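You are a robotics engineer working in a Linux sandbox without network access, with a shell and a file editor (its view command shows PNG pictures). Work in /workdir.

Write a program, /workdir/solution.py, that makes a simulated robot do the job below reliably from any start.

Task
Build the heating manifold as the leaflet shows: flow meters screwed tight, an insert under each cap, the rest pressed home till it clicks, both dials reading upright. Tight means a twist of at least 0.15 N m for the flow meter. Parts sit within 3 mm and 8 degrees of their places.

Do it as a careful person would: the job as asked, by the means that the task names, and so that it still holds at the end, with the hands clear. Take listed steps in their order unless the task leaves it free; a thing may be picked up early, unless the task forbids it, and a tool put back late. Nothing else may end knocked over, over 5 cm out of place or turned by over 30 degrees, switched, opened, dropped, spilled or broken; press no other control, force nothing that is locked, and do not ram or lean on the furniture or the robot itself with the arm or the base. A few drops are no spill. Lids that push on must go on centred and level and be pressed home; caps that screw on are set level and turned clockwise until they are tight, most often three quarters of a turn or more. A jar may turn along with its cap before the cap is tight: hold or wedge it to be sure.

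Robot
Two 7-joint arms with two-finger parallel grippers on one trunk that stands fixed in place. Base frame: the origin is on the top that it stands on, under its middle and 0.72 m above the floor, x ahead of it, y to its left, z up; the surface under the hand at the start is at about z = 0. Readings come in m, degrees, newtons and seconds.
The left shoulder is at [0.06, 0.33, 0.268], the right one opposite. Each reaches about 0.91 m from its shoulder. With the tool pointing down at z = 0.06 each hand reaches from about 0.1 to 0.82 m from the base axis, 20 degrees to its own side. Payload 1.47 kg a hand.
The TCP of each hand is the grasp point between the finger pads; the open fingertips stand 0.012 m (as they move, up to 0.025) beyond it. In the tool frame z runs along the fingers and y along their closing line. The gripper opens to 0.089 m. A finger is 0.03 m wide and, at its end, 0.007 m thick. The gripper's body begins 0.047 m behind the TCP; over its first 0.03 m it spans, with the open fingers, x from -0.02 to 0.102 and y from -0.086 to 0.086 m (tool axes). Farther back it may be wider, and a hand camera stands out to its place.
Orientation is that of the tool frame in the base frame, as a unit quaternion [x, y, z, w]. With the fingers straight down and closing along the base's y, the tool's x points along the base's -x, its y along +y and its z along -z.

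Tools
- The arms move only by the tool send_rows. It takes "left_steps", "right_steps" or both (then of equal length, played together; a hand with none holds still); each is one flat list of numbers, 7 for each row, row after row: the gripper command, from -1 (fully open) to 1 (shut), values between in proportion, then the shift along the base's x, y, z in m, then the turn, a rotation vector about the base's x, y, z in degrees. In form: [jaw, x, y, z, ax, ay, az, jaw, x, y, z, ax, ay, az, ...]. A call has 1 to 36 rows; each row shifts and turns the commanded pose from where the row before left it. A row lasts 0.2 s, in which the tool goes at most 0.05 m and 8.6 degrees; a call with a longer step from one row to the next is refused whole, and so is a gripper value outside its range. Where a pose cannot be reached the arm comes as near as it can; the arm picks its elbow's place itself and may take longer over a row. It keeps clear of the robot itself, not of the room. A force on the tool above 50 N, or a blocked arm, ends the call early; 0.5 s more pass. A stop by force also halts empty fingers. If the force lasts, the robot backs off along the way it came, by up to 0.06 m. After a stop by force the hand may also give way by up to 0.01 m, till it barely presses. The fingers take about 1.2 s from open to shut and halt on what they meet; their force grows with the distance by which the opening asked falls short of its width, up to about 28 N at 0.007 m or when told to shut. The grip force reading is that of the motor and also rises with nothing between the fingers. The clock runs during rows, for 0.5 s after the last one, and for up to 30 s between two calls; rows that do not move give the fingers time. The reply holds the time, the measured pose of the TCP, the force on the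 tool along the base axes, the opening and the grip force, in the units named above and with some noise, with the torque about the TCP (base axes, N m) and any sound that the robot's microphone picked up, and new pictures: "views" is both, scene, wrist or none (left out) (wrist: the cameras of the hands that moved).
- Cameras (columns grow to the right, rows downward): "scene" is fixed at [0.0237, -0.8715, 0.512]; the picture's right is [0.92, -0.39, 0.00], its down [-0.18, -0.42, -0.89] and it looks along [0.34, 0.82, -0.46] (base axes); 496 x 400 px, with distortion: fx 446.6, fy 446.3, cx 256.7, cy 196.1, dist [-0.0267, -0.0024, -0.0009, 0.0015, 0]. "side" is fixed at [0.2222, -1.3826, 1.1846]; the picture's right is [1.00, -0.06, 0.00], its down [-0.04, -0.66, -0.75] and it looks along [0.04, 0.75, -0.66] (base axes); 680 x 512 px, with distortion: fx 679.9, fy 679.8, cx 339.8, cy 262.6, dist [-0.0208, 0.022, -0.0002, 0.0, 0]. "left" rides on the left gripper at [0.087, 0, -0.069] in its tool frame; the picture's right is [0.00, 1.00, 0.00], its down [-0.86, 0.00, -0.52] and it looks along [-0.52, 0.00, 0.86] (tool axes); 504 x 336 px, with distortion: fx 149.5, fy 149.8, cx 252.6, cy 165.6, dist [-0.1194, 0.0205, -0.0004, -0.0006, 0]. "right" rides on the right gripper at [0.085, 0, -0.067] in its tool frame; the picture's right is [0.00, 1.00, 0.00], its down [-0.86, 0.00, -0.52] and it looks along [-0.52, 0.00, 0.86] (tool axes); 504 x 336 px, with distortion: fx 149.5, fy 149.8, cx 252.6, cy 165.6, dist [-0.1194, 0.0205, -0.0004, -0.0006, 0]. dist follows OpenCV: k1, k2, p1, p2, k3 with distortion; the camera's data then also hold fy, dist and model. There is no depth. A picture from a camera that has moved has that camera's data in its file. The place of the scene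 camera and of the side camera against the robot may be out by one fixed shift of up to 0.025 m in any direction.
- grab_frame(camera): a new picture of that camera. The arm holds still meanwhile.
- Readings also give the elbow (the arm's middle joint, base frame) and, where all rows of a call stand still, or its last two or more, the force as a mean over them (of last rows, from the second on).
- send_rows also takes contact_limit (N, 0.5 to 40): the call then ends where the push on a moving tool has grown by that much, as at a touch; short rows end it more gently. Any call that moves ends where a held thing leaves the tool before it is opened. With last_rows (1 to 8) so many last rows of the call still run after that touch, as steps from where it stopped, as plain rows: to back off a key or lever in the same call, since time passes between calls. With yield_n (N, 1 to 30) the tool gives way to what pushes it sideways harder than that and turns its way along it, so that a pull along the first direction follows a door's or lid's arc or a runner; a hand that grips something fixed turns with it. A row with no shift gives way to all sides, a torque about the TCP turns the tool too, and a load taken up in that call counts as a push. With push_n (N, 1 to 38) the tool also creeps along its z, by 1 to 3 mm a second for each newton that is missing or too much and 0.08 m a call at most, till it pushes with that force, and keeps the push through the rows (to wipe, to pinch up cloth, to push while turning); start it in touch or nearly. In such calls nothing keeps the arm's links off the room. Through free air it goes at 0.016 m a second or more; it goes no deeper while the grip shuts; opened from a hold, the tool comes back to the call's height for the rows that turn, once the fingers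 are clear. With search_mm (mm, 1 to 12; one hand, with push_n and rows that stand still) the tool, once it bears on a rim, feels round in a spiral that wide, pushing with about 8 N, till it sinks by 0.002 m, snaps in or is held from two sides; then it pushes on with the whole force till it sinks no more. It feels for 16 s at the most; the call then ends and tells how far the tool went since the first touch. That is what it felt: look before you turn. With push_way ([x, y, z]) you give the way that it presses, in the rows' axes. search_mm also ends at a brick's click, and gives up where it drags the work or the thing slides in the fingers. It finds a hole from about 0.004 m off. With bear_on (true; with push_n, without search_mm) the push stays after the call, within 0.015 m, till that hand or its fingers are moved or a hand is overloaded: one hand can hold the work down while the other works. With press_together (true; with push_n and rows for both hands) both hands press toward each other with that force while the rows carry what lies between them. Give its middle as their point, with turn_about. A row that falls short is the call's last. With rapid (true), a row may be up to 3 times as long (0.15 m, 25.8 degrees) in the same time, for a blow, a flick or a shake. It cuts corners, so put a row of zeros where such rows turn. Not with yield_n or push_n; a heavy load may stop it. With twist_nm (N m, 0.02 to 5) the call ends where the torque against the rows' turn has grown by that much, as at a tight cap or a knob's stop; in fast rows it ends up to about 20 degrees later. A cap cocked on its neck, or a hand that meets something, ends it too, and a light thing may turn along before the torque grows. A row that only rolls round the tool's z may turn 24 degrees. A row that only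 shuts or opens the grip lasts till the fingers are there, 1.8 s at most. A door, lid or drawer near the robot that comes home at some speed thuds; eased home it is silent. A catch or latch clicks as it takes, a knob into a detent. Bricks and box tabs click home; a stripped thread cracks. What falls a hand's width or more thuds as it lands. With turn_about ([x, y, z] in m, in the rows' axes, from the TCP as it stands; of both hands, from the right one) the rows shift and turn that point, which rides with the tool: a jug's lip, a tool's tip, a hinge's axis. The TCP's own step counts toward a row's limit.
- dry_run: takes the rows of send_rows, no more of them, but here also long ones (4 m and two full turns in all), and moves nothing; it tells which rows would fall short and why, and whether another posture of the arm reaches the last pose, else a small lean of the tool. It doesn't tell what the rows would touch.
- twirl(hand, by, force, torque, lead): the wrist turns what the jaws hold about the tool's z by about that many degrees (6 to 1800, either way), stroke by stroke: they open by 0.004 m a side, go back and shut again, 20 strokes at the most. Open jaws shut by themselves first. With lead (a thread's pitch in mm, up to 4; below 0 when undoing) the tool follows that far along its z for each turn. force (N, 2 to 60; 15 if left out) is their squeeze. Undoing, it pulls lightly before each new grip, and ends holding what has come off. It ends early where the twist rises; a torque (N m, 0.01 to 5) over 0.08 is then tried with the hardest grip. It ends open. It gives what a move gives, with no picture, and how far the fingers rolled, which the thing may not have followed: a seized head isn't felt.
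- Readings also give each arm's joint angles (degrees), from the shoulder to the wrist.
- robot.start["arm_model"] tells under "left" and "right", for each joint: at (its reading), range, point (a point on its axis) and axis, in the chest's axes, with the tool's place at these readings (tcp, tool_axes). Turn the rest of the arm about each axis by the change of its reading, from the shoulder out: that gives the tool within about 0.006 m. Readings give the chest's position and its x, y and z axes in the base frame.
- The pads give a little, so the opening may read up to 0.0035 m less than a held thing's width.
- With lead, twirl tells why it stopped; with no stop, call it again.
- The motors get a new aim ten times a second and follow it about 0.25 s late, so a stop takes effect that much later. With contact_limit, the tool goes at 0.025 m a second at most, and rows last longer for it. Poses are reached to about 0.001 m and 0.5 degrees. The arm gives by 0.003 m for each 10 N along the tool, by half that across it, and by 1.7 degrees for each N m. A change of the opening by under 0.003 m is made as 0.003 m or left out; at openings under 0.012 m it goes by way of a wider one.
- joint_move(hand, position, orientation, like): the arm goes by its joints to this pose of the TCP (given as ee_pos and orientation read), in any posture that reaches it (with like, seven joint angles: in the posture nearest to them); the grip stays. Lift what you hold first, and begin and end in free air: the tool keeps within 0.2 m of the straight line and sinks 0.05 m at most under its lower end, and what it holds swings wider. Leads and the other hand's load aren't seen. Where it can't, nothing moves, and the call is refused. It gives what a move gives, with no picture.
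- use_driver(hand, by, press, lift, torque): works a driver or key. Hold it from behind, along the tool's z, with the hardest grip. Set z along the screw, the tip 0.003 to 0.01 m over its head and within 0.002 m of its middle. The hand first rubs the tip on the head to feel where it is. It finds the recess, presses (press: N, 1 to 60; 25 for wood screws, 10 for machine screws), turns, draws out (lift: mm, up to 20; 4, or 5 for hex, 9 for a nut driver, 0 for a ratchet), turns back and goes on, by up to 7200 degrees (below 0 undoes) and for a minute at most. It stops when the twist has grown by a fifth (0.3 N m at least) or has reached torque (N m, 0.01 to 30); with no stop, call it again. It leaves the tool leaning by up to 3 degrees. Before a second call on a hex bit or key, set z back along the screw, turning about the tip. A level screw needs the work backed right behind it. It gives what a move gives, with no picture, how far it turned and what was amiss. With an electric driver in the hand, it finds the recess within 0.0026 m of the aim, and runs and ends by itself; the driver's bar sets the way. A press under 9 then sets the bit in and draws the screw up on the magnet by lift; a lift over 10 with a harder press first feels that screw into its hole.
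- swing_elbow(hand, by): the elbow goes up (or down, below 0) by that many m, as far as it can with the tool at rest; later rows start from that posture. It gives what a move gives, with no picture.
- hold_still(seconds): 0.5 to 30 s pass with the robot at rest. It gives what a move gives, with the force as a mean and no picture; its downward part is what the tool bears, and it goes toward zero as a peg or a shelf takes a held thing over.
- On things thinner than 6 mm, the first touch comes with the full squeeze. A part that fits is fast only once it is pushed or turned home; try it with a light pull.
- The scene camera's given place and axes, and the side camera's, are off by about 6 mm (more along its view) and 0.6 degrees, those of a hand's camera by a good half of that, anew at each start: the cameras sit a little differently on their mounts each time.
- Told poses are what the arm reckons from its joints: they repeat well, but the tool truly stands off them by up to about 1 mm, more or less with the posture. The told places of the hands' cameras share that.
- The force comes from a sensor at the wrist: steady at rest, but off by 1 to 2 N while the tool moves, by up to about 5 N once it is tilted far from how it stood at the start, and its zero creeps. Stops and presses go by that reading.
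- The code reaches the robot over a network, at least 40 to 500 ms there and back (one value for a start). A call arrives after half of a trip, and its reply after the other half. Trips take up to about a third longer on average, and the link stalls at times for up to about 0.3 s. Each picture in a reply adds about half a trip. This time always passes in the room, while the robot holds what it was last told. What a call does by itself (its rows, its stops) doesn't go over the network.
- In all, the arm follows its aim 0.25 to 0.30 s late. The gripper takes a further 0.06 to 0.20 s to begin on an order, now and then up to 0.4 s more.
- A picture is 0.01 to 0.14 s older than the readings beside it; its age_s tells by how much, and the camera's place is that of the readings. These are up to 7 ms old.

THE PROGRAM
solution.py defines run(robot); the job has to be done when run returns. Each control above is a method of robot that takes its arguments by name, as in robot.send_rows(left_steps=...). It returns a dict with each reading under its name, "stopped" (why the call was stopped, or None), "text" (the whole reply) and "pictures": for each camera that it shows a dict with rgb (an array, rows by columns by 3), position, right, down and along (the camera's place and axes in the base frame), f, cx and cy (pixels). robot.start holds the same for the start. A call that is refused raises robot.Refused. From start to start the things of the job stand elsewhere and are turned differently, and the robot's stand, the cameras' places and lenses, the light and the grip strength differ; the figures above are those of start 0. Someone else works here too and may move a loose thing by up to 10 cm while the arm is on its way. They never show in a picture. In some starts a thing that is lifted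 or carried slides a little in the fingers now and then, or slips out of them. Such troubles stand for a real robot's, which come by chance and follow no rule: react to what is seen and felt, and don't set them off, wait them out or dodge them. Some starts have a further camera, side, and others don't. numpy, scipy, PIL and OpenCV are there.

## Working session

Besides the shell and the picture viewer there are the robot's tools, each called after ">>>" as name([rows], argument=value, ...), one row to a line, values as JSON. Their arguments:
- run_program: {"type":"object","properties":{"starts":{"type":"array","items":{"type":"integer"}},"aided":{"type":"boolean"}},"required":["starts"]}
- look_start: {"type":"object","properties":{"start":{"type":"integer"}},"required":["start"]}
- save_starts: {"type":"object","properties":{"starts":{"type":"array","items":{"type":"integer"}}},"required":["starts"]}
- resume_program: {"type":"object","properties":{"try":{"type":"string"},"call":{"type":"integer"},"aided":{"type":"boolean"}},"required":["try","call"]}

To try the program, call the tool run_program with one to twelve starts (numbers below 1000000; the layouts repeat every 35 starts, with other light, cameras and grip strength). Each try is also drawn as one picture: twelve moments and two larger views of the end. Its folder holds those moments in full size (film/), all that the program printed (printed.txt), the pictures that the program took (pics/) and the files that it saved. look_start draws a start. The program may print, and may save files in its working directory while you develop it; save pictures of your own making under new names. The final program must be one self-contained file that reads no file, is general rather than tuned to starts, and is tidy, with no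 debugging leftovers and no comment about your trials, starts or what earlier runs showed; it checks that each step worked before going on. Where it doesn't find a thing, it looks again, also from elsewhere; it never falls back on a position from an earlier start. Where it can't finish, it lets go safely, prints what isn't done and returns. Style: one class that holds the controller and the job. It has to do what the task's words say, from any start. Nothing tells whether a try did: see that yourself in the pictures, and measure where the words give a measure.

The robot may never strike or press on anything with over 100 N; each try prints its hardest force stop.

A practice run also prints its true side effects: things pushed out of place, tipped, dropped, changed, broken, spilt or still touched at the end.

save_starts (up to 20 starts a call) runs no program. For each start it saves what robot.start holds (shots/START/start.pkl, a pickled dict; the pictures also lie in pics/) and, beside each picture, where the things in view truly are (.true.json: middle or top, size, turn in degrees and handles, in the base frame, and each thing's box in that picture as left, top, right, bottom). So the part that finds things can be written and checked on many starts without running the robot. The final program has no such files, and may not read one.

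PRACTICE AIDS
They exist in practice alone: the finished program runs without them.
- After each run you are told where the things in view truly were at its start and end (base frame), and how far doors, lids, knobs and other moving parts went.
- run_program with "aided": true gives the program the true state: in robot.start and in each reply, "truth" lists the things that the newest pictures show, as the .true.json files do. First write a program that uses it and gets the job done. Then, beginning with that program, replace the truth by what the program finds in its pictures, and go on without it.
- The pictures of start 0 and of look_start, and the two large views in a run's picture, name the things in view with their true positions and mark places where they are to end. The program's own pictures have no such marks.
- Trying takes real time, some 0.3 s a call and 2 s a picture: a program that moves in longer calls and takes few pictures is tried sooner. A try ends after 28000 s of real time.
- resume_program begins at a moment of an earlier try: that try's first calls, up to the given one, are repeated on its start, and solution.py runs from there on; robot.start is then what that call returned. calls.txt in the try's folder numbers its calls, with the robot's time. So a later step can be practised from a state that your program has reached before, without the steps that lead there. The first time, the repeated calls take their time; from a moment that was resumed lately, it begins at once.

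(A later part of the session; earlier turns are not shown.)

View /workdir/runs/003_start12/pics/000_scene.png

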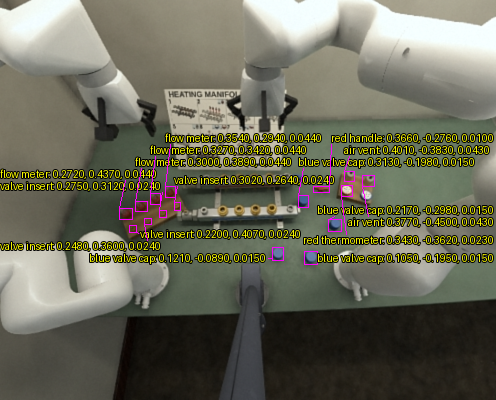

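```bash
cd /workdir; cat > w/cam.py <<'E'
import numpy as np, cv2, pickle, json
from PIL import Image
def K(p): return np.array([[p['f'],0,p['cx']],[0,p.get('fy',p['f']),p['cy']],[0,0,1.]])
def Rm(p): return np.array([p['right'],p['down'],p['along']],float)
def ray(p,uv):
    uv=np.array(uv,float).reshape(-1,1,2)
    n=cv2.undistortPointsIter(uv,K(p),np.array(p['dist'],float),None,None,(3,50,1e-9)).reshape(-1,2)
    d=np.c_[n,np.ones(len(n))]@Rm(p)
    return d/np.linalg.norm(d,axis=1)[:,None]
def proj(p,X):
    X=np.array(X,float).reshape(-1,3)
    c=(X-np.array(p['position']))@Rm(p).T
    x,y=c[:,0]/c[:,2],c[:,1]/c[:,2]
    k1,k2,p1,p2,k3=p['dist'];r2=x*x+y*y;g=1+k1*r2+k2*r2*r2+k3*r2**3
    xd=x*g+2*p1*x*y+p2*(r2+2*x*x);yd=y*g+p1*(r2+2*y*y)+2*p2*x*y
    return np.c_[p['f']*xd+p['cx'],p.get('fy',p['f'])*yd+p['cy']]
def tri(obs):
    A=np.zeros((3,3));b=np.zeros(3)
    for p,uv in obs:
        d=ray(p,uv)[0];M=np.eye(3)-np.outer(d,d);A+=M;b+=M@np.array(p['position'])
    return np.linalg.solve(A,b)
def onz(p,uv,z):
    d=ray(p,uv);o=np.array(p['position']);return o+d*((z-o[2])/d[:,2])[:,None]
def load(path):
    p=json.load(open(path[:-4]+'.json'));p['rgb']=np.array(Image.open(path).convert('RGB'));return p
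def ortho(p,x0,x1,y0,y1,z,res):
    xs=np.arange(x1,x0,-res);ys=np.arange(y1,y0,-res)
    X,Y=np.meshgrid(xs,ys,indexing='ij')
    uv=proj(p,np.c_[X.ravel(),Y.ravel(),np.full(X.size,z)]).astype(np.float32).reshape(*X.shape,2)
    return cv2.remap(p['rgb'],uv[...,0],uv[...,1],cv2.INTER_CUBIC)
E
cd w; python3 - <<'E'
from cam import *
st=pickle.load(open('../shots/0/start.pkl','rb'))['pictures']
for a,b in zip([(285,65),(392,95),(338,217),(243,162)],[(446,106),(496,198),(428,281),(397,183)]):
    print(tri([(st['scene'],a),(st['side'],b)]))
im=ortho(st['right'],0.15,0.6,-0.55,0.55,0.04,0.0007)
Image.fromarray(im).save('o.png')
E
```

```text
[0.622618   0.3438278  0.25178746]
[ 0.65382101 -0.11829945  0.26614572]
[ 0.51690133 -0.14671929  0.02352479]
[ 0.5146104   0.43258996 -0.07312142]
```

View /workdir/w/o.png

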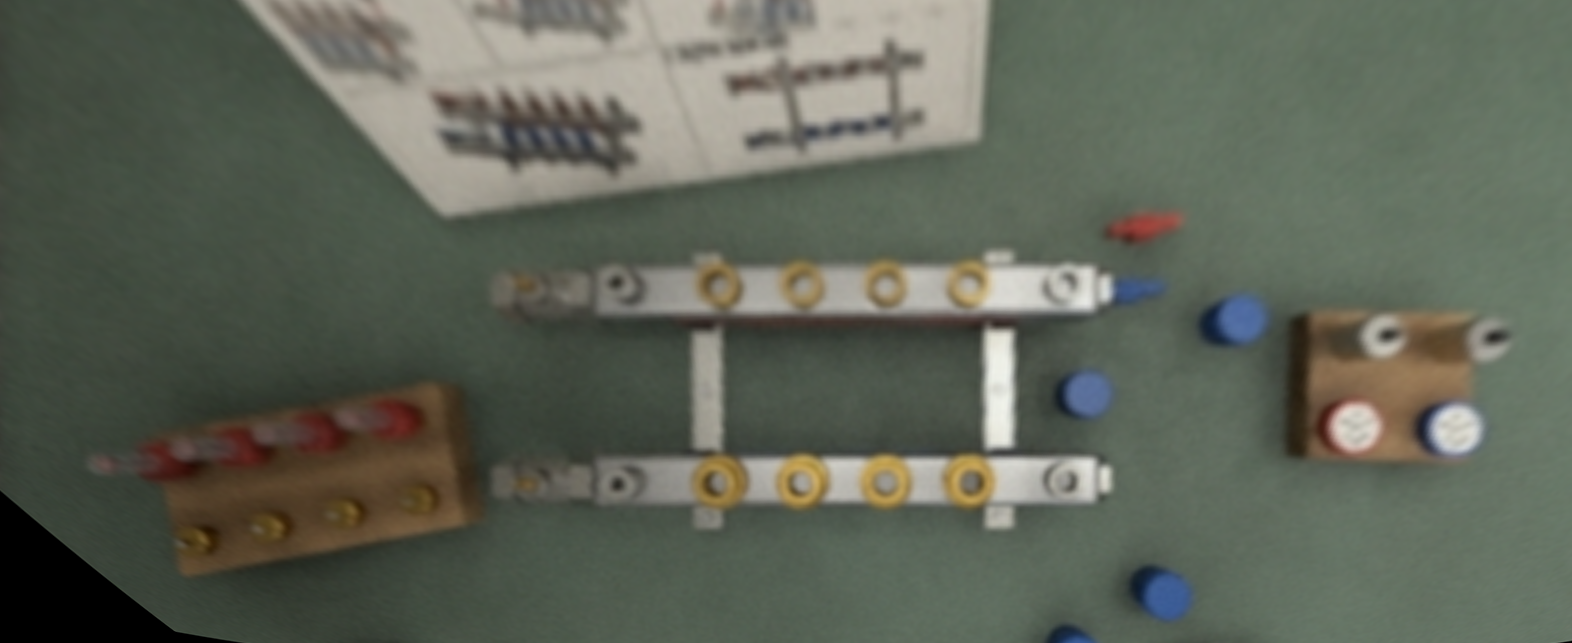

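```bash
cd /workdir; cat > w/base.py <<'E'
import numpy as np, cv2, pickle, json, time
from scipy.spatial.transform import Rotation as Rot
DOWN=Rot.from_quat([0,1,0,0])
def ori(yaw=0,pitch=0,roll=0):
    return Rot.from_euler('z',yaw,degrees=True)*Rot.from_euler('y',-pitch,degrees=True)*Rot.from_euler('x',roll,degrees=True)*DOWN
class B:
    def __init__(s,robot):
        s.r=robot; s.st=robot.start; s.jaw={'left':-1,'right':-1}
    def pos(s,h): return np.array(s.st[h+'_ee_pos'])
    def rot(s,h): return Rot.from_quat(s.st[h+'_orientation'])
    def show(s,h,tag=''):
        st=s.st
        print(tag,'t',st['clock'],'p',st[h+'_ee_pos'],'q',st[h+'_orientation'],'F',st[h+'_wrist_force'],'T',st[h+'_torque'],'w',st[h+'_gripper_width'],st[h+'_grasp_force'],'stop',st['stopped'],[ (k,v) for k,v in st.items() if not k.startswith(('left','right','chest','head')) and k not in('text','pictures','clock','stopped','truth','arm_model')])
    def rows(s,h,rows,**k):
        s.st=s.r.send_rows(**{h+'_steps':[float(x) for r in rows for x in r]},**k); return s.st
    def go(s,h,p=None,R=None,step=0.04,tail=1,**k):
        p=s.pos(h) if p is None else np.array(p,float)
        d=p-s.pos(h); rv=np.zeros(3) if R is None else (R*s.rot(h).inv()).as_rotvec(degrees=True)
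        n=int(max(1,np.ceil(np.linalg.norm(d)/step),np.ceil(np.linalg.norm(rv)/8)))
        rows=[[s.jaw[h],*(d/n),*(rv/n)]]*n+[[s.jaw[h],0,0,0,0,0,0]]*tail
        while len(rows)>36:
            s.rows(h,rows[:36],**k); rows=rows[36:]
            if s.st['stopped']: return s.st
        return s.rows(h,rows,**k)
    def grip(s,h,w,n=1):
        s.jaw[h]=float(np.clip(1-2*w/0.0888,-1,1)); return s.rows(h,[[s.jaw[h],0,0,0,0,0,0]]*n)
    def pic(s,h):
        r=s.r.grab_frame(camera=h); return r
E
cat w/base.py > solution.py; cat >> solution.py <<'E'
def run(robot):
    b=B(robot)
    print([k for k in dir(robot) if not k.startswith('_')])
    print(robot.start.get('truth'))
    b.go('left',[0.25,0.5,0.35]); b.show('left'); print(b.st['text'])
    h='right'
    for z,x in ((0.27,0.555),(0.19,0.515),(0.12,0.475)):
        ys=(-0.06,0.06,0.18) if z!=0.19 else (0.18,0.06,-0.06)
        for y in ys:
            b.go(h,[x-0.02-0.1*y,y,z-0.02],ori(0,20)); b.show(h); r=b.pic(h)
    print({k:v for k,v in r.items() if k!='pictures'})
    b.go(h,[0.4,0.0,0.2],ori(0,0))
    for x in (0.43,0.30):
        for y in ((0.2,0.1,0.0,-0.12) if x>0.4 else (-0.12,0,0.1,0.2)):
            b.go(h,[x,y,0.11]); b.show(h); b.pic(h)
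    b.go(h,[0.36,0.0,0.15])
    for p in ([0.42,-0.26,0.07],[0.33,-0.22,0.08],[0.31,-0.44,0.11],[0.37,-0.44,0.11]):
        b.go(h,[p[0],p[1],0.15]); b.go(h,p); b.show(h); b.pic(h); b.go(h,[p[0],p[1],0.15])
    h='left'
    for p in ([0.26,0.36,0.12],[0.32,0.36,0.12]):
        b.go(h,p); b.show(h); b.pic(h)
E
```

```text
(no output)
```

>>> run_program(starts=[0], aided=true)

```text
start 0: the program ran to its end; ended at 81 s after 57 calls; force stops 0; side effects: none; picture: runs/004_start0/film.png
truly, at the start (base frame, m): valve insert middle [0.213, 0.435, 0.024], turned -80.0 degrees; valve insert middle [0.222, 0.381, 0.024], turned -80.0 degrees; valve insert middle [0.232, 0.327, 0.024], turned -80.0 degrees; valve insert middle [0.242, 0.273, 0.024], turned -80.0 degrees; flow meter middle [0.272, 0.446, 0.044], turned -80.0 degrees; blue valve cap middle [0.121, -0.211, 0.015], turned -55.0 degrees; flow meter middle [0.281, 0.392, 0.044], turned -80.0 degrees; blue valve cap middle [0.168, -0.277, 0.015], turned -72.0 degrees; flow meter middle [0.291, 0.338, 0.044], turned -80.0 degrees; blue valve cap middle [0.373, -0.331, 0.015], turned -66.0 degrees; flow meter middle [0.301, 0.284, 0.044], turned -80.0 degrees; blue valve cap middle [0.318, -0.218, 0.015], turned -97.0 degrees; air vent middle [0.355, -0.408, 0.043], turned -92.0 degrees; red thermometer middle [0.293, -0.406, 0.023], turned -92.0 degrees; red handle middle [0.446, -0.265, 0.01], turned -82.0 degrees; air vent middle [0.353, -0.48, 0.043], turned -92.0 degrees
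truly, at the end (base frame, m): valve insert middle [0.213, 0.435, 0.024], turned -80.0 degrees; valve insert middle [0.222, 0.381, 0.024], turned -80.0 degrees; valve insert middle [0.232, 0.327, 0.024], turned -80.0 degrees; valve insert middle [0.242, 0.273, 0.024], turned -80.0 degrees; flow meter middle [0.272, 0.446, 0.044], turned -80.0 degrees; blue valve cap middle [0.121, -0.211, 0.015], turned -55.0 degrees; flow meter middle [0.281, 0.392, 0.044], turned -80.0 degrees; blue valve cap middle [0.168, -0.277, 0.015], turned -72.0 degrees; flow meter middle [0.291, 0.338, 0.044], turned -80.0 degrees; blue valve cap middle [0.373, -0.331, 0.015], turned -66.0 degrees; flow meter middle [0.301, 0.284, 0.044], turned -80.0 degrees; blue valve cap middle [0.318, -0.218, 0.015], turned -97.0 degrees; air vent middle [0.355, -0.408, 0.043], turned -92.0 degrees; red thermometer middle [0.293, -0.406, 0.023], turned -92.0 degrees; red handle middle [0.446, -0.265, 0.01], turned -82.0 degrees; air vent middle [0.353, -0.48, 0.043], turned -92.0 degrees
001] F [0.1, -0.2, 0.0] T [0.03, 0.01, 0.0] w 0.0888 0.1 stop None [('the left forearm leant on something, up to 9 N', ''), ('stops so far', 1)]
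 t 35.7 p [0.43, 0.0001, 0.1099] q [0.0, 1.0, -0.001, 0.001] F [0.1, -0.1, -0.2] T [0.03, 0.02, -0.01] w 0.0888 0.0 stop None [('the left forearm leant on something, up to 8 N', ''), ('stops so far', 1)]
 t 38.4 p [0.4299, -0.1204, 0.1096] q [0.0, 1.0, -0.001, 0.0] F [-0.1, 0.0, 0.2] T [0.0, 0.0, 0.0] w 0.0888 0.1 stop None [('the left forearm leant on something, up to 7 N', ''), ('stops so far', 1)]
 t 41.0 p [0.3005, -0.12, 0.1104] q [-0.001, 1.0, -0.001, 0.001] F [0.1, -0.1, 0.1] T [0.03, 0.02, 0.0] w 0.0888 0.1 stop None [('the left forearm leant on something, up to 5 N', ''), ('stops so far', 1)]
 t 43.7 p [0.2997, 0.001, 0.1101] q [-0.001, 1.0, -0.001, 0.001] F [0.0, 0.0, 0.0] T [0.01, 0.0, 0.0] w 0.0888 0.0 stop None [('stops so far', 1)]
 t 46.1 p [0.3, 0.0997, 0.1096] q [-0.001, 1.0, -0.001, 0.0] F [-0.1, -0.2, 0.2] T [0.04, -0.01, 0.0] w 0.0888 0.0 stop None [('stops so far', 1)]
 t 48.6 p [0.3, 0.2002, 0.1102] q [0.0, 1.0, -0.001, 0.001] F [0.1, -0.3, 0.3] T [0.06, 0.02, 0.0] w 0.0888 0.1 stop None [('stops so far', 1)]
 t 56.0 p [0.4202, -0.2582, 0.0737] q [-0.004, 1.0, 0.006, 0.0] F [-3.1, 2.4, 9.2] T [0.46, 0.19, 0.12] w 0.0896 1.2 stop None [('stops so far', 1)]
 t 61.7 p [0.3296, -0.2193, 0.0805] q [-0.001, 1.0, -0.001, 0.0] F [-0.2, 0.3, 0.2] T [-0.04, -0.03, 0.0] w 0.0888 0.0 stop None [('stops so far', 1)]
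 t 67.9 p [0.3098, -0.4402, 0.1104] q [0.0, 1.0, -0.001, 0.0] F [-0.2, 0.2, 0.2] T [-0.02, -0.02, 0.0] w 0.0888 0.1 stop None [('stops so far', 1)]
 t 73.2 p [0.3698, -0.4398, 0.1095] q [0.0, 1.0, -0.001, 0.0] F [-0.3, 0.1, 0.5] T [0.0, -0.03, 0.0] w 0.0888 0.1 stop None [('stops so far', 1)]
 t 77.7 p [0.2672, 0.4095, 0.2912] q [0.0, 1.0, 0.002, -0.004] F [0.4, 0.0, 0.2] T [0.0, 0.05, 0.0] w 0.0888 0.1 stop stopped in row 4 (left hand): the arm was blocked (forearm on something outside); the commanded pose is now the measured one [('the left forearm leant on something, up to 63 N', ''), ('hardest press of base, trunk or arm so far', '63 N'), ('stops so far', 2), ('stopped in row 4 (left hand)', 'the arm was blocked (forearm on something outside); the commanded pose is now the measured one')]
 t 80.6 p [0.3198, 0.3599, 0.1208] q [0.0, 1.0, 0.002, -0.004] F [0.3, 0.2, 0.2] T [-0.04, 0.04, 0.01] w 0.0888 0.1 stop None [('hardest press of base, trunk or arm so far', '63 N'), ('stops so far', 2)]
```

```bash
cd /workdir/runs/004_start0; ls . pics film | head -100; cut -c1-420 printed.txt | head -60; head -20 calls.txt | cut -c1-200
```

```text
.:
calls.txt
film
film.png
pics
printed.txt
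solution.py

film:
00_0s.png
01_5s.png
02_18s.png
03_23s.png
04_28s.png
05_39s.png
06_44s.png
07_58s.png
08_64s.png
09_70s.png
10_81s.png
11_81s.png

pics:
000_left.json
000_left.png
000_right.json
000_right.png
000_scene.json
000_scene.png
000_side.json
000_side.png
003_right.json
003_right.png
006_right.json
006_right.png
008_right.json
008_right.png
011_right.json
011_right.png
013_right.json
013_right.png
016_right.json
016_right.png
018_right.json
018_right.png
021_right.json
021_right.png
023_right.json
023_right.png
027_right.json
027_right.png
029_right.json
029_right.png
032_right.json
032_right.png
034_right.json
034_right.png
037_right.json
037_right.png
039_right.json
039_right.png
042_right.json
042_right.png
044_right.json
044_right.png
049_right.json
049_right.png
054_right.json
054_right.png
059_right.json
059_right.png
064_right.json
064_right.png
068_left.json
068_left.png
071_left.json
071_left.png
['Refused', 'start']
[{'name': 'valve insert', 'centre': [0.213, 0.435, 0.024], 'size': [0.022, 0.022, 0.035], 'yaw': -80.0, 'tilt': 0, 'foot_top_z': [0.006, 0.041]}, {'name': 'valve insert', 'centre': [0.222, 0.381, 0.024], 'size': [0.022, 0.022, 0.035], 'yaw': -80.0, 'tilt': 0, 'foot_top_z': [0.006, 0.041]}, {'name': 'valve insert', 'centre': [0.232, 0.327, 0.024], 'size': [0.022, 0.022, 0.035], 'yaw': -80.0, 'tilt': 0, 'foot_top_z': [
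 t 2.3 p [0.2701, 0.4259, 0.3482] q [0.001, 1.0, 0.0, -0.001] F [0.3, 0.2, 0.1] T [-0.03, 0.05, 0.0] w 0.0888 0.0 stop stopped in row 8 (left hand): the arm was blocked (forearm on something outside); the commanded pose is now the measured one [('the left forearm leant on something, up to 31 N', ''), ('stops so far', 1), ('stopped in row 8 (left hand)', 'the arm was blocked (forearm on something outside); the command
clock: 2.3
left_ee_pos: [0.2701, 0.4259, 0.3482]
left_orientation: [0.001, 1.0, 0.0, -0.001]
left_wrist_force: [0.3, 0.2, 0.1]
left_torque: [-0.03, 0.05, 0.0]
left_gripper_width: 0.0888
left_grasp_force: 0.0
left_joint angles: [47.7, -68.2, -31.8, 132.3, -31.3, 109.6, -156.9]
left_elbow: [-0.092, 0.5381, 0.4181]
right_ee_pos: [0.3843, -0.0763, 0.378]
right_orientation: [0.0, 1.0, 0.0, 0.0]
right_wrist_force: [0.1, 0.1, 0.2]
right_torque: [-0.01, 0.02, 0.0]
right_gripper_width: 0.0888
right_grasp_force: 0.1
right_joint angles: [36.5, -12.2, 1.4, 105.2, 0.3, 86.9, -142.1]
right_elbow: [0.0512, -0.3351, 0.5661]
left joints allow a turn about the tool's z of: [80.0, -360.0]
the left forearm leant on something, up to 31 N
chest position: [-0.0001, 0.0001, 0.268]
chest axes: [[1.0, 0.0001, 0.0], [-0.0001, 1.0, 0.0001], [0.0, -0.0001, 1.0]]
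stops so far: 1
stopped in row 8 (left hand): the arm was blocked (forearm on something outside); the commanded pose is now the measured one
 t 4.7 p [0.5404, -0.0595, 0.2497] q [0.001, 0.985, 0.001, 0.174] F [-0.6, -0.3, -0.2] T [0.05, -0.1, 0.02] w 0.0888 0.0 stop None [('the left forearm leant on something, up to 10 N', ''), ('stops so far', 1)]
 t 7.3 p [0.529, 0.0598, 0.2502] q [0.001, 0.985, 0.001, 0.174] F [-0.8, -0.4, -0.1] T [0.06, -0.12, 0.02] w 0.0888 0.1 stop None [('stops so far', 1)]
 t 9.9 p [0.5173, 0.1805, 0.2502] q [-0.002, 0.985, -0.002, 0.172] F [-0.7, -0.2, -0.1] T [0.03, -0.1, 0.01] w 0.0888 0.1 stop None [('stops so far', 1)]
 t 12.4 p [0.4769, 0.1789, 0.17] q [0.002, 0.985, 0.0, 0.174] F [-0.7, -0.2, 0.0] T [0.03, -0.09, 0.01] w 0.0888 0.0 stop None [('stops so far', 1)]
 t 14.9 p [0.4892, 0.0605, 0.1698] q [-0.002, 0.985, 0.0, 0.174] F [-0.9, -0.4, -0.2] T [0.05, -0.12, 0.02] w 0.0888 0.0 stop None [('the left forearm leant on something, up to 10 N', ''), ('stops so far', 1)]
 t 17.5 p [0.5008, -0.0599, 0.1704] q [-0.002, 0.985, 0.0, 0.174] F [-0.7, -0.4, -0.5] T [0.06, -0.12, 0.02] w 0.0888 0.0 stop None [('the left forearm leant on something, up to 6 N', ''), ('stops so far', 1)]
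 t 20.0 p [0.4608, -0.0598, 0.1002] q [0.002, 0.984, 0.001, 0.175] F [-0.7, -0.4, -0.3] T [0.07, -0.11, 0.03] w 0.0888 0.0 stop None [('stops so far', 1)]
 t 22.7 p [0.4489, 0.0601, 0.0997] q [-0.001, 0.985, 0.0, 0.174] F [-0.7, -0.4, -0.3] T [0.06, -0.11, 0.02] w 0.0888 0.0 stop None [('stops so far', 1)]
 t 25.3 p [0.4369, 0.1796, 0.1003] q [0.002, 0.985, 0.0, 0.172] F [-0.5, -0.5, 0.0] T [0.07, -0.08, 0.02] w 0.0888 0.0 stop None [('stops so far', 1)]
{'stopped': None, 'text': 'taken', 'taken': '', 'truth': [{'name': 'valve insert', 'centre': [0.213, 0.435, 0.024], 'size': [0.022, 0.022, 0.035], 'yaw': -80.0, 'tilt': 0, 'foot_top_z': [0.006, 0.041]}, {'name': 'valve insert', 'centre': [0.222, 0.381, 0.024], 'size': [0.022, 0.022, 0.035], 'yaw': -80.0, 'tilt': 0, 'foot_top_z': [0.006, 0.041]}, {'name': 'valve insert', 'centre': [0.232, 0.327, 0.024], 'size': [0.022
 t 30.8 p [0.4294, 0.2003, 0.1094] q [-0.001, 1.0, -0.002, 0.0] F [0.2, -0.2, -0.6] T [0.03, 0.03, 0.0] w 0.0888 0.0 stop None [('stops so far', 1)]
 t 33.2 p [0.43, 0.0996, 0.1107] q [0.0, 1.0, 0.0, 0.001] F [0.1, -0.2, 0.0] T [0.03, 0.01, 0.0] w 0.0888 0.1 stop None [('the left forearm leant on something, up to 9 N', ''), ('stops so far', 1)]
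 t 35.7 p [0.43, 0.0001, 0.1099] q [0.0, 1.0, -0.001, 0.001] F [0.1, -0.1, -0.2] T [0.03, 0.02, -0.01] w 0.0888 0.0 stop None [('the left forearm leant on something, up to 8 N', ''), ('stops so far', 1)]
 t 38.4 p [0.4299, -0.1204, 0.1096] q [0.0, 1.0, -0.001, 0.0] F [-0.1, 0.0, 0.2] T [0.0, 0.0, 0.0] w 0.0888 0.1 stop None [('the left forearm leant on something, up to 7 N', ''), ('stops so far', 1)]
 t 41.0 p [0.3005, -0.12, 0.1104] q [-0.001, 1.0, -0.001, 0.001] F [0.1, -0.1, 0.1] T [0.03, 0.02, 0.0] w 0.0888 0.1 stop None [('the left forearm leant on something, up to 5 N', ''), ('stops so far', 1)]
 t 43.7 p [0.2997, 0.001, 0.1101] q [-0.001, 1.0, -0.001, 0.001] F [0.0, 0.0, 0.0] T [0.01, 0.0, 0.0] w 0.0888 0.0 stop None [('stops so far', 1)]
 t 46.1 p [0.3, 0.0997, 0.1096] q [-0.001, 1.0, -0.001, 0.0] F [-0.1, -0.2, 0.2] T [0.04, -0.01, 0.0] w 0.0888 0.0 stop None [('stops so far', 1)]
 t 48.6 p [0.3, 0.2002, 0.1102] q [0.0, 1.0, -0.001, 0.001] F [0.1, -0.3, 0.3] T [0.06, 0.02, 0.0] w 0.0888 0.1 stop None [('stops so far', 1)]
 t 56.0 p [0.4202, -0.2582, 0.0737] q [-0.004, 1.0, 0.006, 0.0] F [-3.1, 2.4, 9.2] T [0.46, 0.19, 0.12] w 0.0896 1.2 stop None [('stops so far', 1)]
 t 61.7 p [0.3296, -0.2193, 0.0805] q [-0.001, 1.0, -0.001, 0.0] F [-0.2, 0.3, 0.2] T [-0.04, -0.03, 0.0] w 0.0888 0.0 stop None [('stops so far', 1)]
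 t 67.9 p [0.3098, -0.4402, 0.1104] q [0.0, 1.0, -0.001, 0.0] F [-0.2, 0.2, 0.2] T [-0.02, -0.02, 0.0] w 0.0888 0.1 stop None [('stops so far', 1)]
 t 73.2 p [0.3698, -0.4398, 0.1095] q [0.0, 1.0, -0.001, 0.0] F [-0.3, 0.1, 0.5] T [0.0, -0.03, 0.0] w 0.0888 0.1 stop None [('stops so far', 1)]
 t 77.7 p [0.2672, 0.4095, 0.2912] q [0.0, 1.0, 0.002, -0.004] F [0.4, 0.0, 0.2] T [0.0, 0.05, 0.0] w 0.0888 0.1 stop stopped in row 4 (left hand): the arm was blocked (forearm on something outside); the commanded pose is now the measured one [('the left forearm leant on something, up to 63 N', ''), ('hardest press of base, trunk or arm so far', '63 N'), ('stops so far', 2), ('stopped in row 4 (left hand)', 'the arm 
 t 80.6 p [0.3198, 0.3599, 0.1208] q [0.0, 1.0, 0.002, -0.004] F [0.3, 0.2, 0.2] T [-0.04, 0.04, 0.01] w 0.0888 0.1 stop None [('hardest press of base, trunk or arm so far', '63 N'), ('stops so far', 2)]
1 2.3 s send_rows
2 4.7 s send_rows
3 5.1 s grab_frame
4 7.3 s send_rows
5 7.7 s grab_frame
6 9.9 s send_rows
7 10.4 s grab_frame
8 12.4 s send_rows
9 12.9 s grab_frame
10 14.9 s send_rows
11 15.3 s grab_frame
12 17.5 s send_rows
13 18.0 s grab_frame
14 20.0 s send_rows
15 20.4 s grab_frame
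16 22.7 s send_rows
17 23.1 s grab_frame
18 25.3 s send_rows
19 25.8 s grab_frame
20 28.4 s send_rows
```

View /workdir/runs/004_start0/film.png

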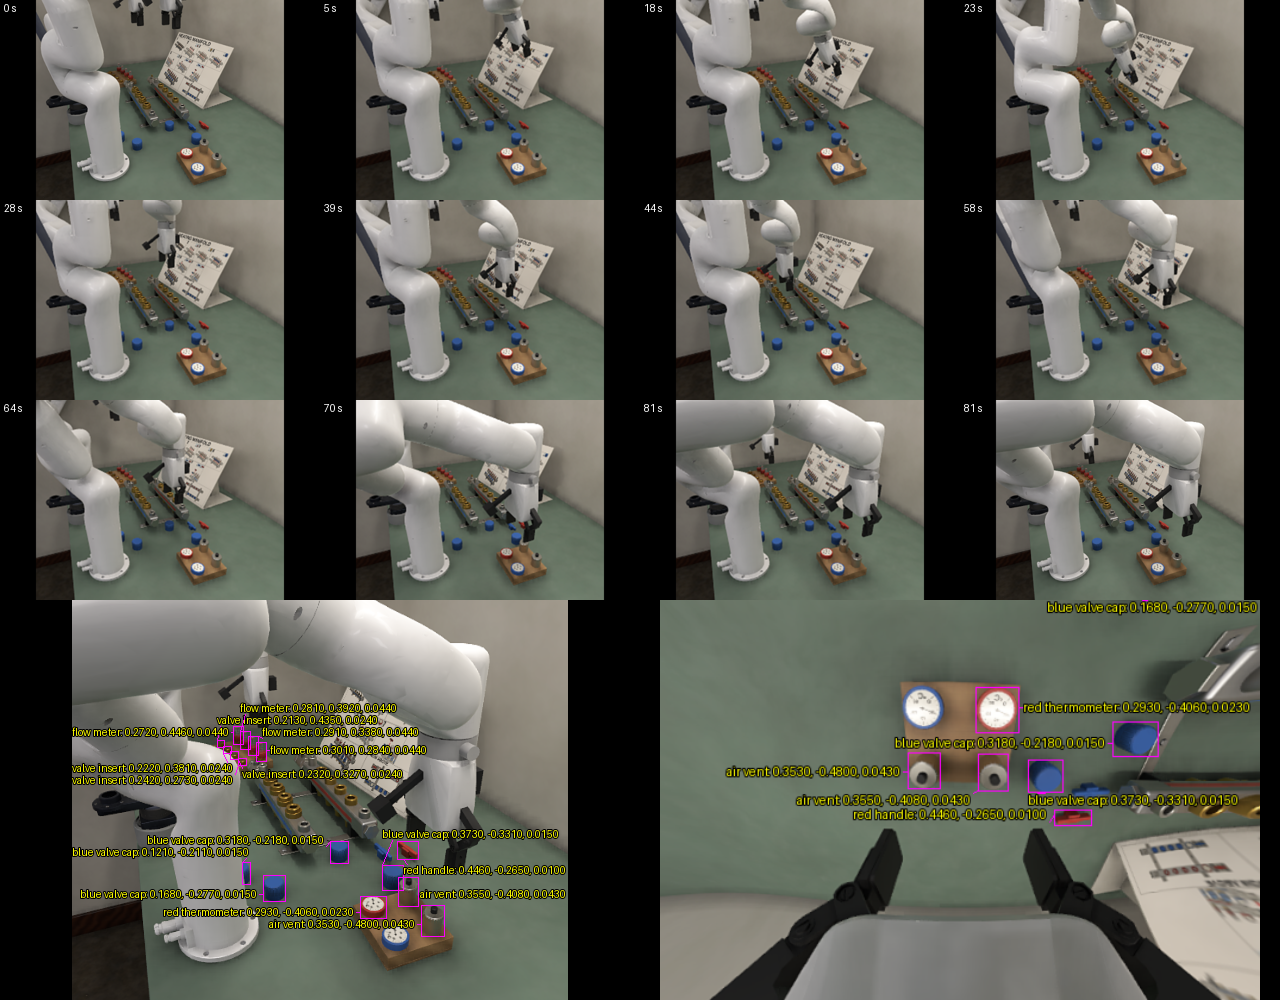

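```bash
cd /workdir/w; cat > leaf.py <<'E'
from cam import *
import glob
fs=sorted(glob.glob('../runs/004_start0/pics/0*_right.png'))[1:10]
ims=[Image.open(f).rotate(180) for f in fs]
im=Image.new('RGB',(3*504,3*336))
for i,a in enumerate(ims): im.paste(a,((i%3)*504,(i//3)*336))
im.save('o.png'); print(fs)
E
python3 leaf.py
```

```text
['../runs/004_start0/pics/003_right.png', '../runs/004_start0/pics/006_right.png', '../runs/004_start0/pics/008_right.png', '../runs/004_start0/pics/011_right.png', '../runs/004_start0/pics/013_right.png', '../runs/004_start0/pics/016_right.png', '../runs/004_start0/pics/018_right.png', '../runs/004_start0/pics/021_right.png', '../runs/004_start0/pics/023_right.png']
```

View /workdir/w/o.png

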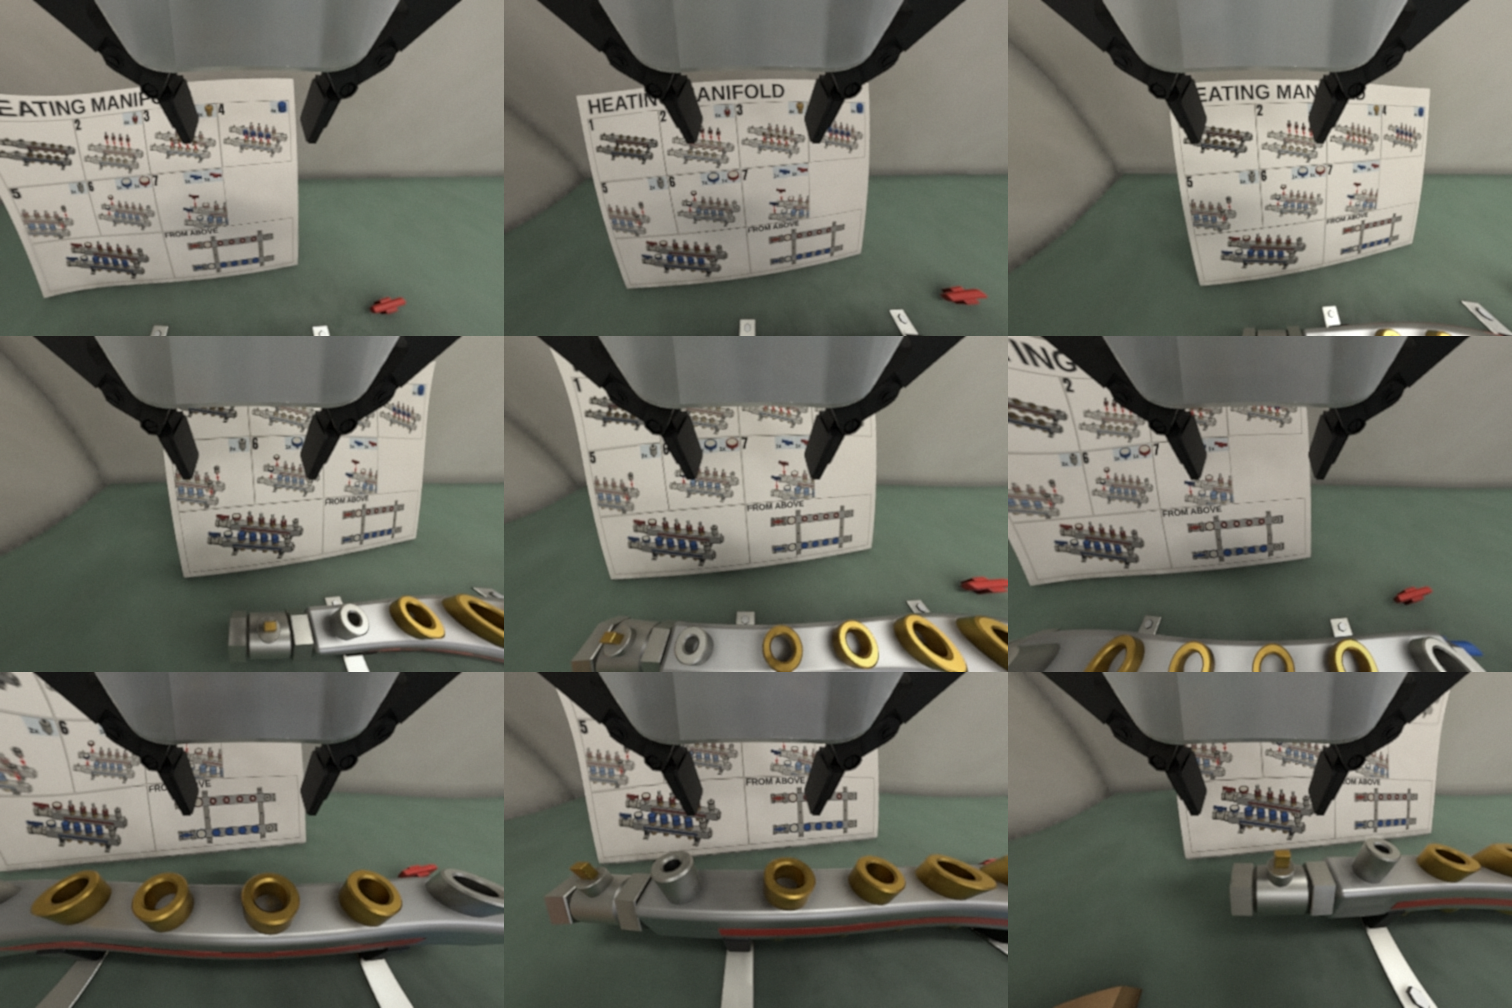

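```bash
cd /workdir/w; cat > mont.py <<'E'
import sys
from PIL import Image, ImageDraw
# usage: mont.py cols scale crop(l,t,r,b|-) files...
cols=int(sys.argv[1]);sc=float(sys.argv[2]);crop=sys.argv[3];fs=sys.argv[4:]
ims=[]
for f in fs:
    a=Image.open(f).convert('RGB')
    if crop!='-': a=a.crop(tuple(map(int,crop.split(','))))
    if ('_right' in f or '_left' in f): a=a.rotate(180)
    a=a.resize((int(a.width*sc),int(a.height*sc)),Image.BICUBIC)
    ImageDraw.Draw(a).text((3,3),f.split('/')[-1],fill=(255,255,0));ims.append(a)
W=max(a.width for a in ims);H=max(a.height for a in ims)
im=Image.new('RGB',(cols*W,((len(ims)+cols-1)//cols)*H))
for i,a in enumerate(ims): im.paste(a,((i%cols)*W,(i//cols)*H))
im.save('/workdir/w/o.png')
E
P=../runs/004_start0/pics; python3 mont.py 2 1.9 0,0,504,230 $P/027_right.png $P/034_right.png $P/037_right.png $P/044_right.png $P/049_right.png $P/059_right.png $P/064_right.png $P/071_left.png
```

```text
(no output)
```

View /workdir/w/o.png

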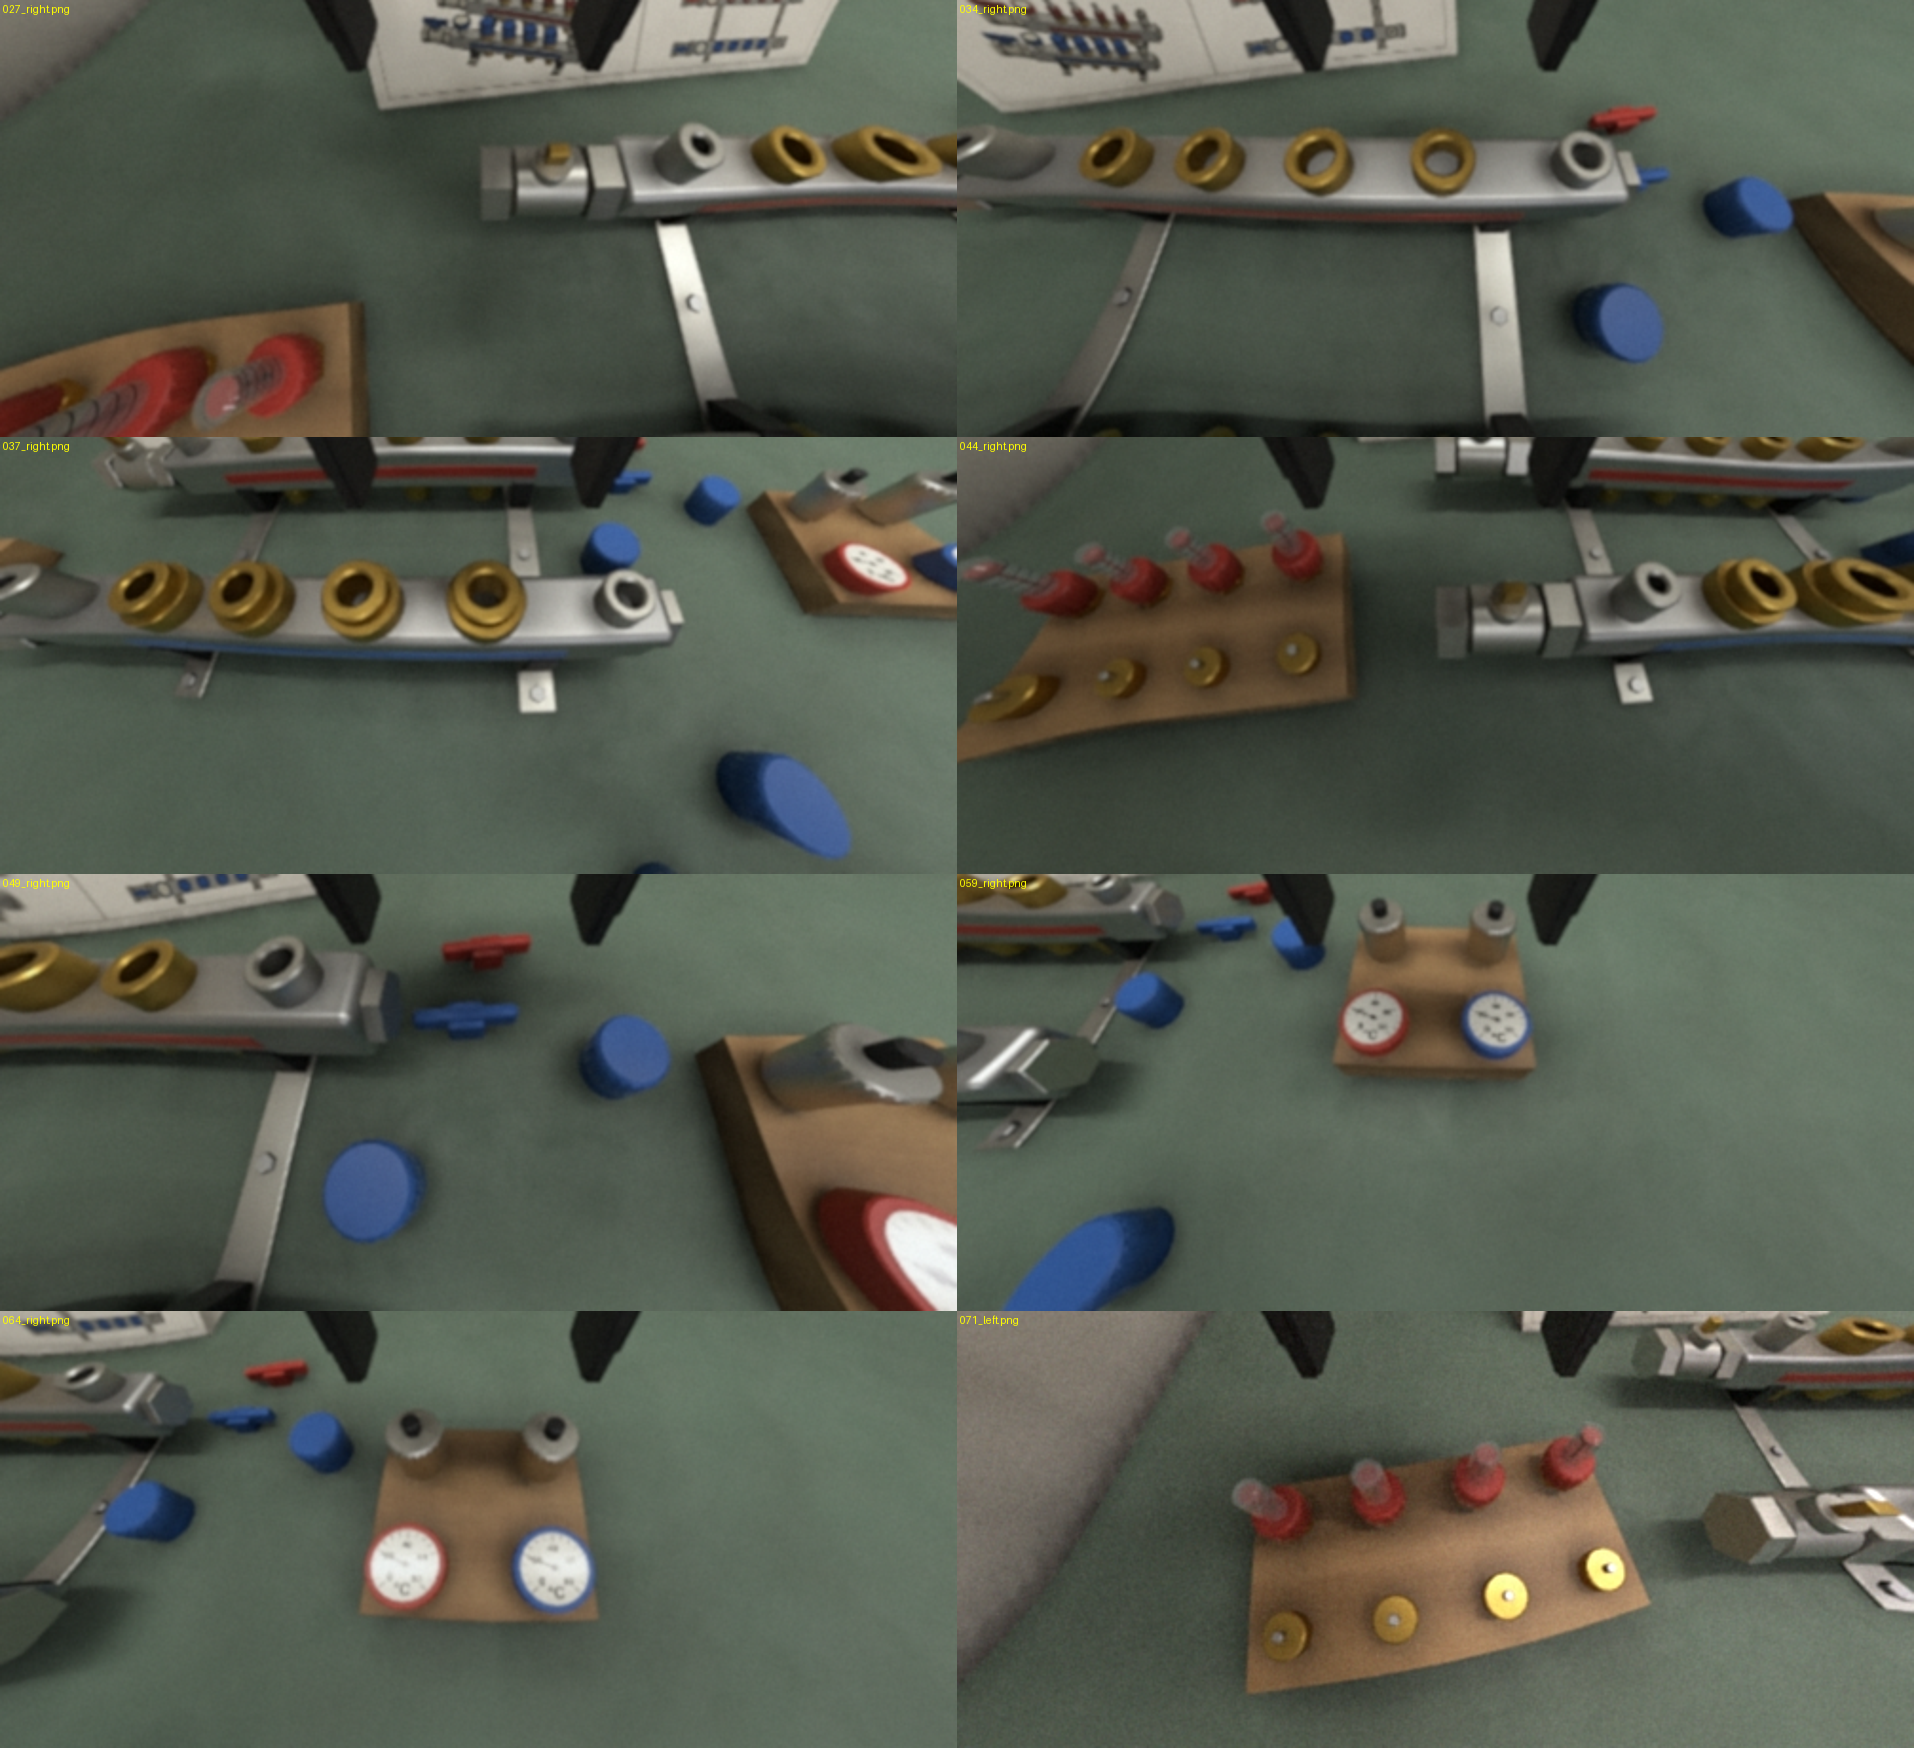

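```bash
cd /workdir/w; cat > leaf.py <<'E'
from cam import *
P='../runs/004_start0/pics/'
a=load(P+'006_right.png');b=load(P+'008_right.png');c=load(P+'003_right.png')
def u(x,y,i): return (503-(x-504*i),335-y)
TL=tri([(a,u(578,96,1)),(b,u(1170,83,2))])
TR=tri([(a,u(869,80,1)),(b,u(1429,89,2)),(c,u(293,79,0))])
BL=tri([(a,u(627,288,1)),(b,u(1200,285,2)),(c,u(46,297,0))])
BR=tri([(a,u(861,253,1)),(b,u(1413,242,2)),(c,u(298,264,0))])
print(TL,TR,BL,BR)
E
python3 leaf.py
```

```text
[0.61385761 0.28932853 0.26020801] [ 0.6776117  -0.12153971  0.26001155] [ 0.46911637  0.27432288 -0.0029898 ] [ 0.52719019 -0.14199426  0.00242329]
```

```bash
cd /workdir/w; python3 mont.py 3 0.9 - ../shots/{26,18,23,15,4,17}/pics/000_side.png; cp o.png o1.png; cat > orth.py <<'E'
from cam import *
from PIL import ImageDraw
import sys
ims=[]
for s in map(int,sys.argv[1:]):
    st=pickle.load(open(f'../shots/{s}/start.pkl','rb'))['pictures']
    a=Image.fromarray(ortho(st['side'],-0.2,0.9,-1.0,1.2,0.0,0.0035))
    d=ImageDraw.Draw(a);d.text((2,2),str(s),fill=(255,255,0))
    for y in np.arange(-1,1.2,0.2): d.text(((1.2-y)/0.0035-2,300),'|%.1f'%y,fill=(255,255,0))
    ims.append(a)
W,H=ims[0].size
im=Image.new('RGB',(3*W,H*((len(ims)+2)//3)))
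for i,a in enumerate(ims): im.paste(a,((i%3)*W,(i//3)*H))
im.save('o.png')
E
python3 orth.py 26 18 23 1 0 12 17 4 15
```

```text
(no output)
```

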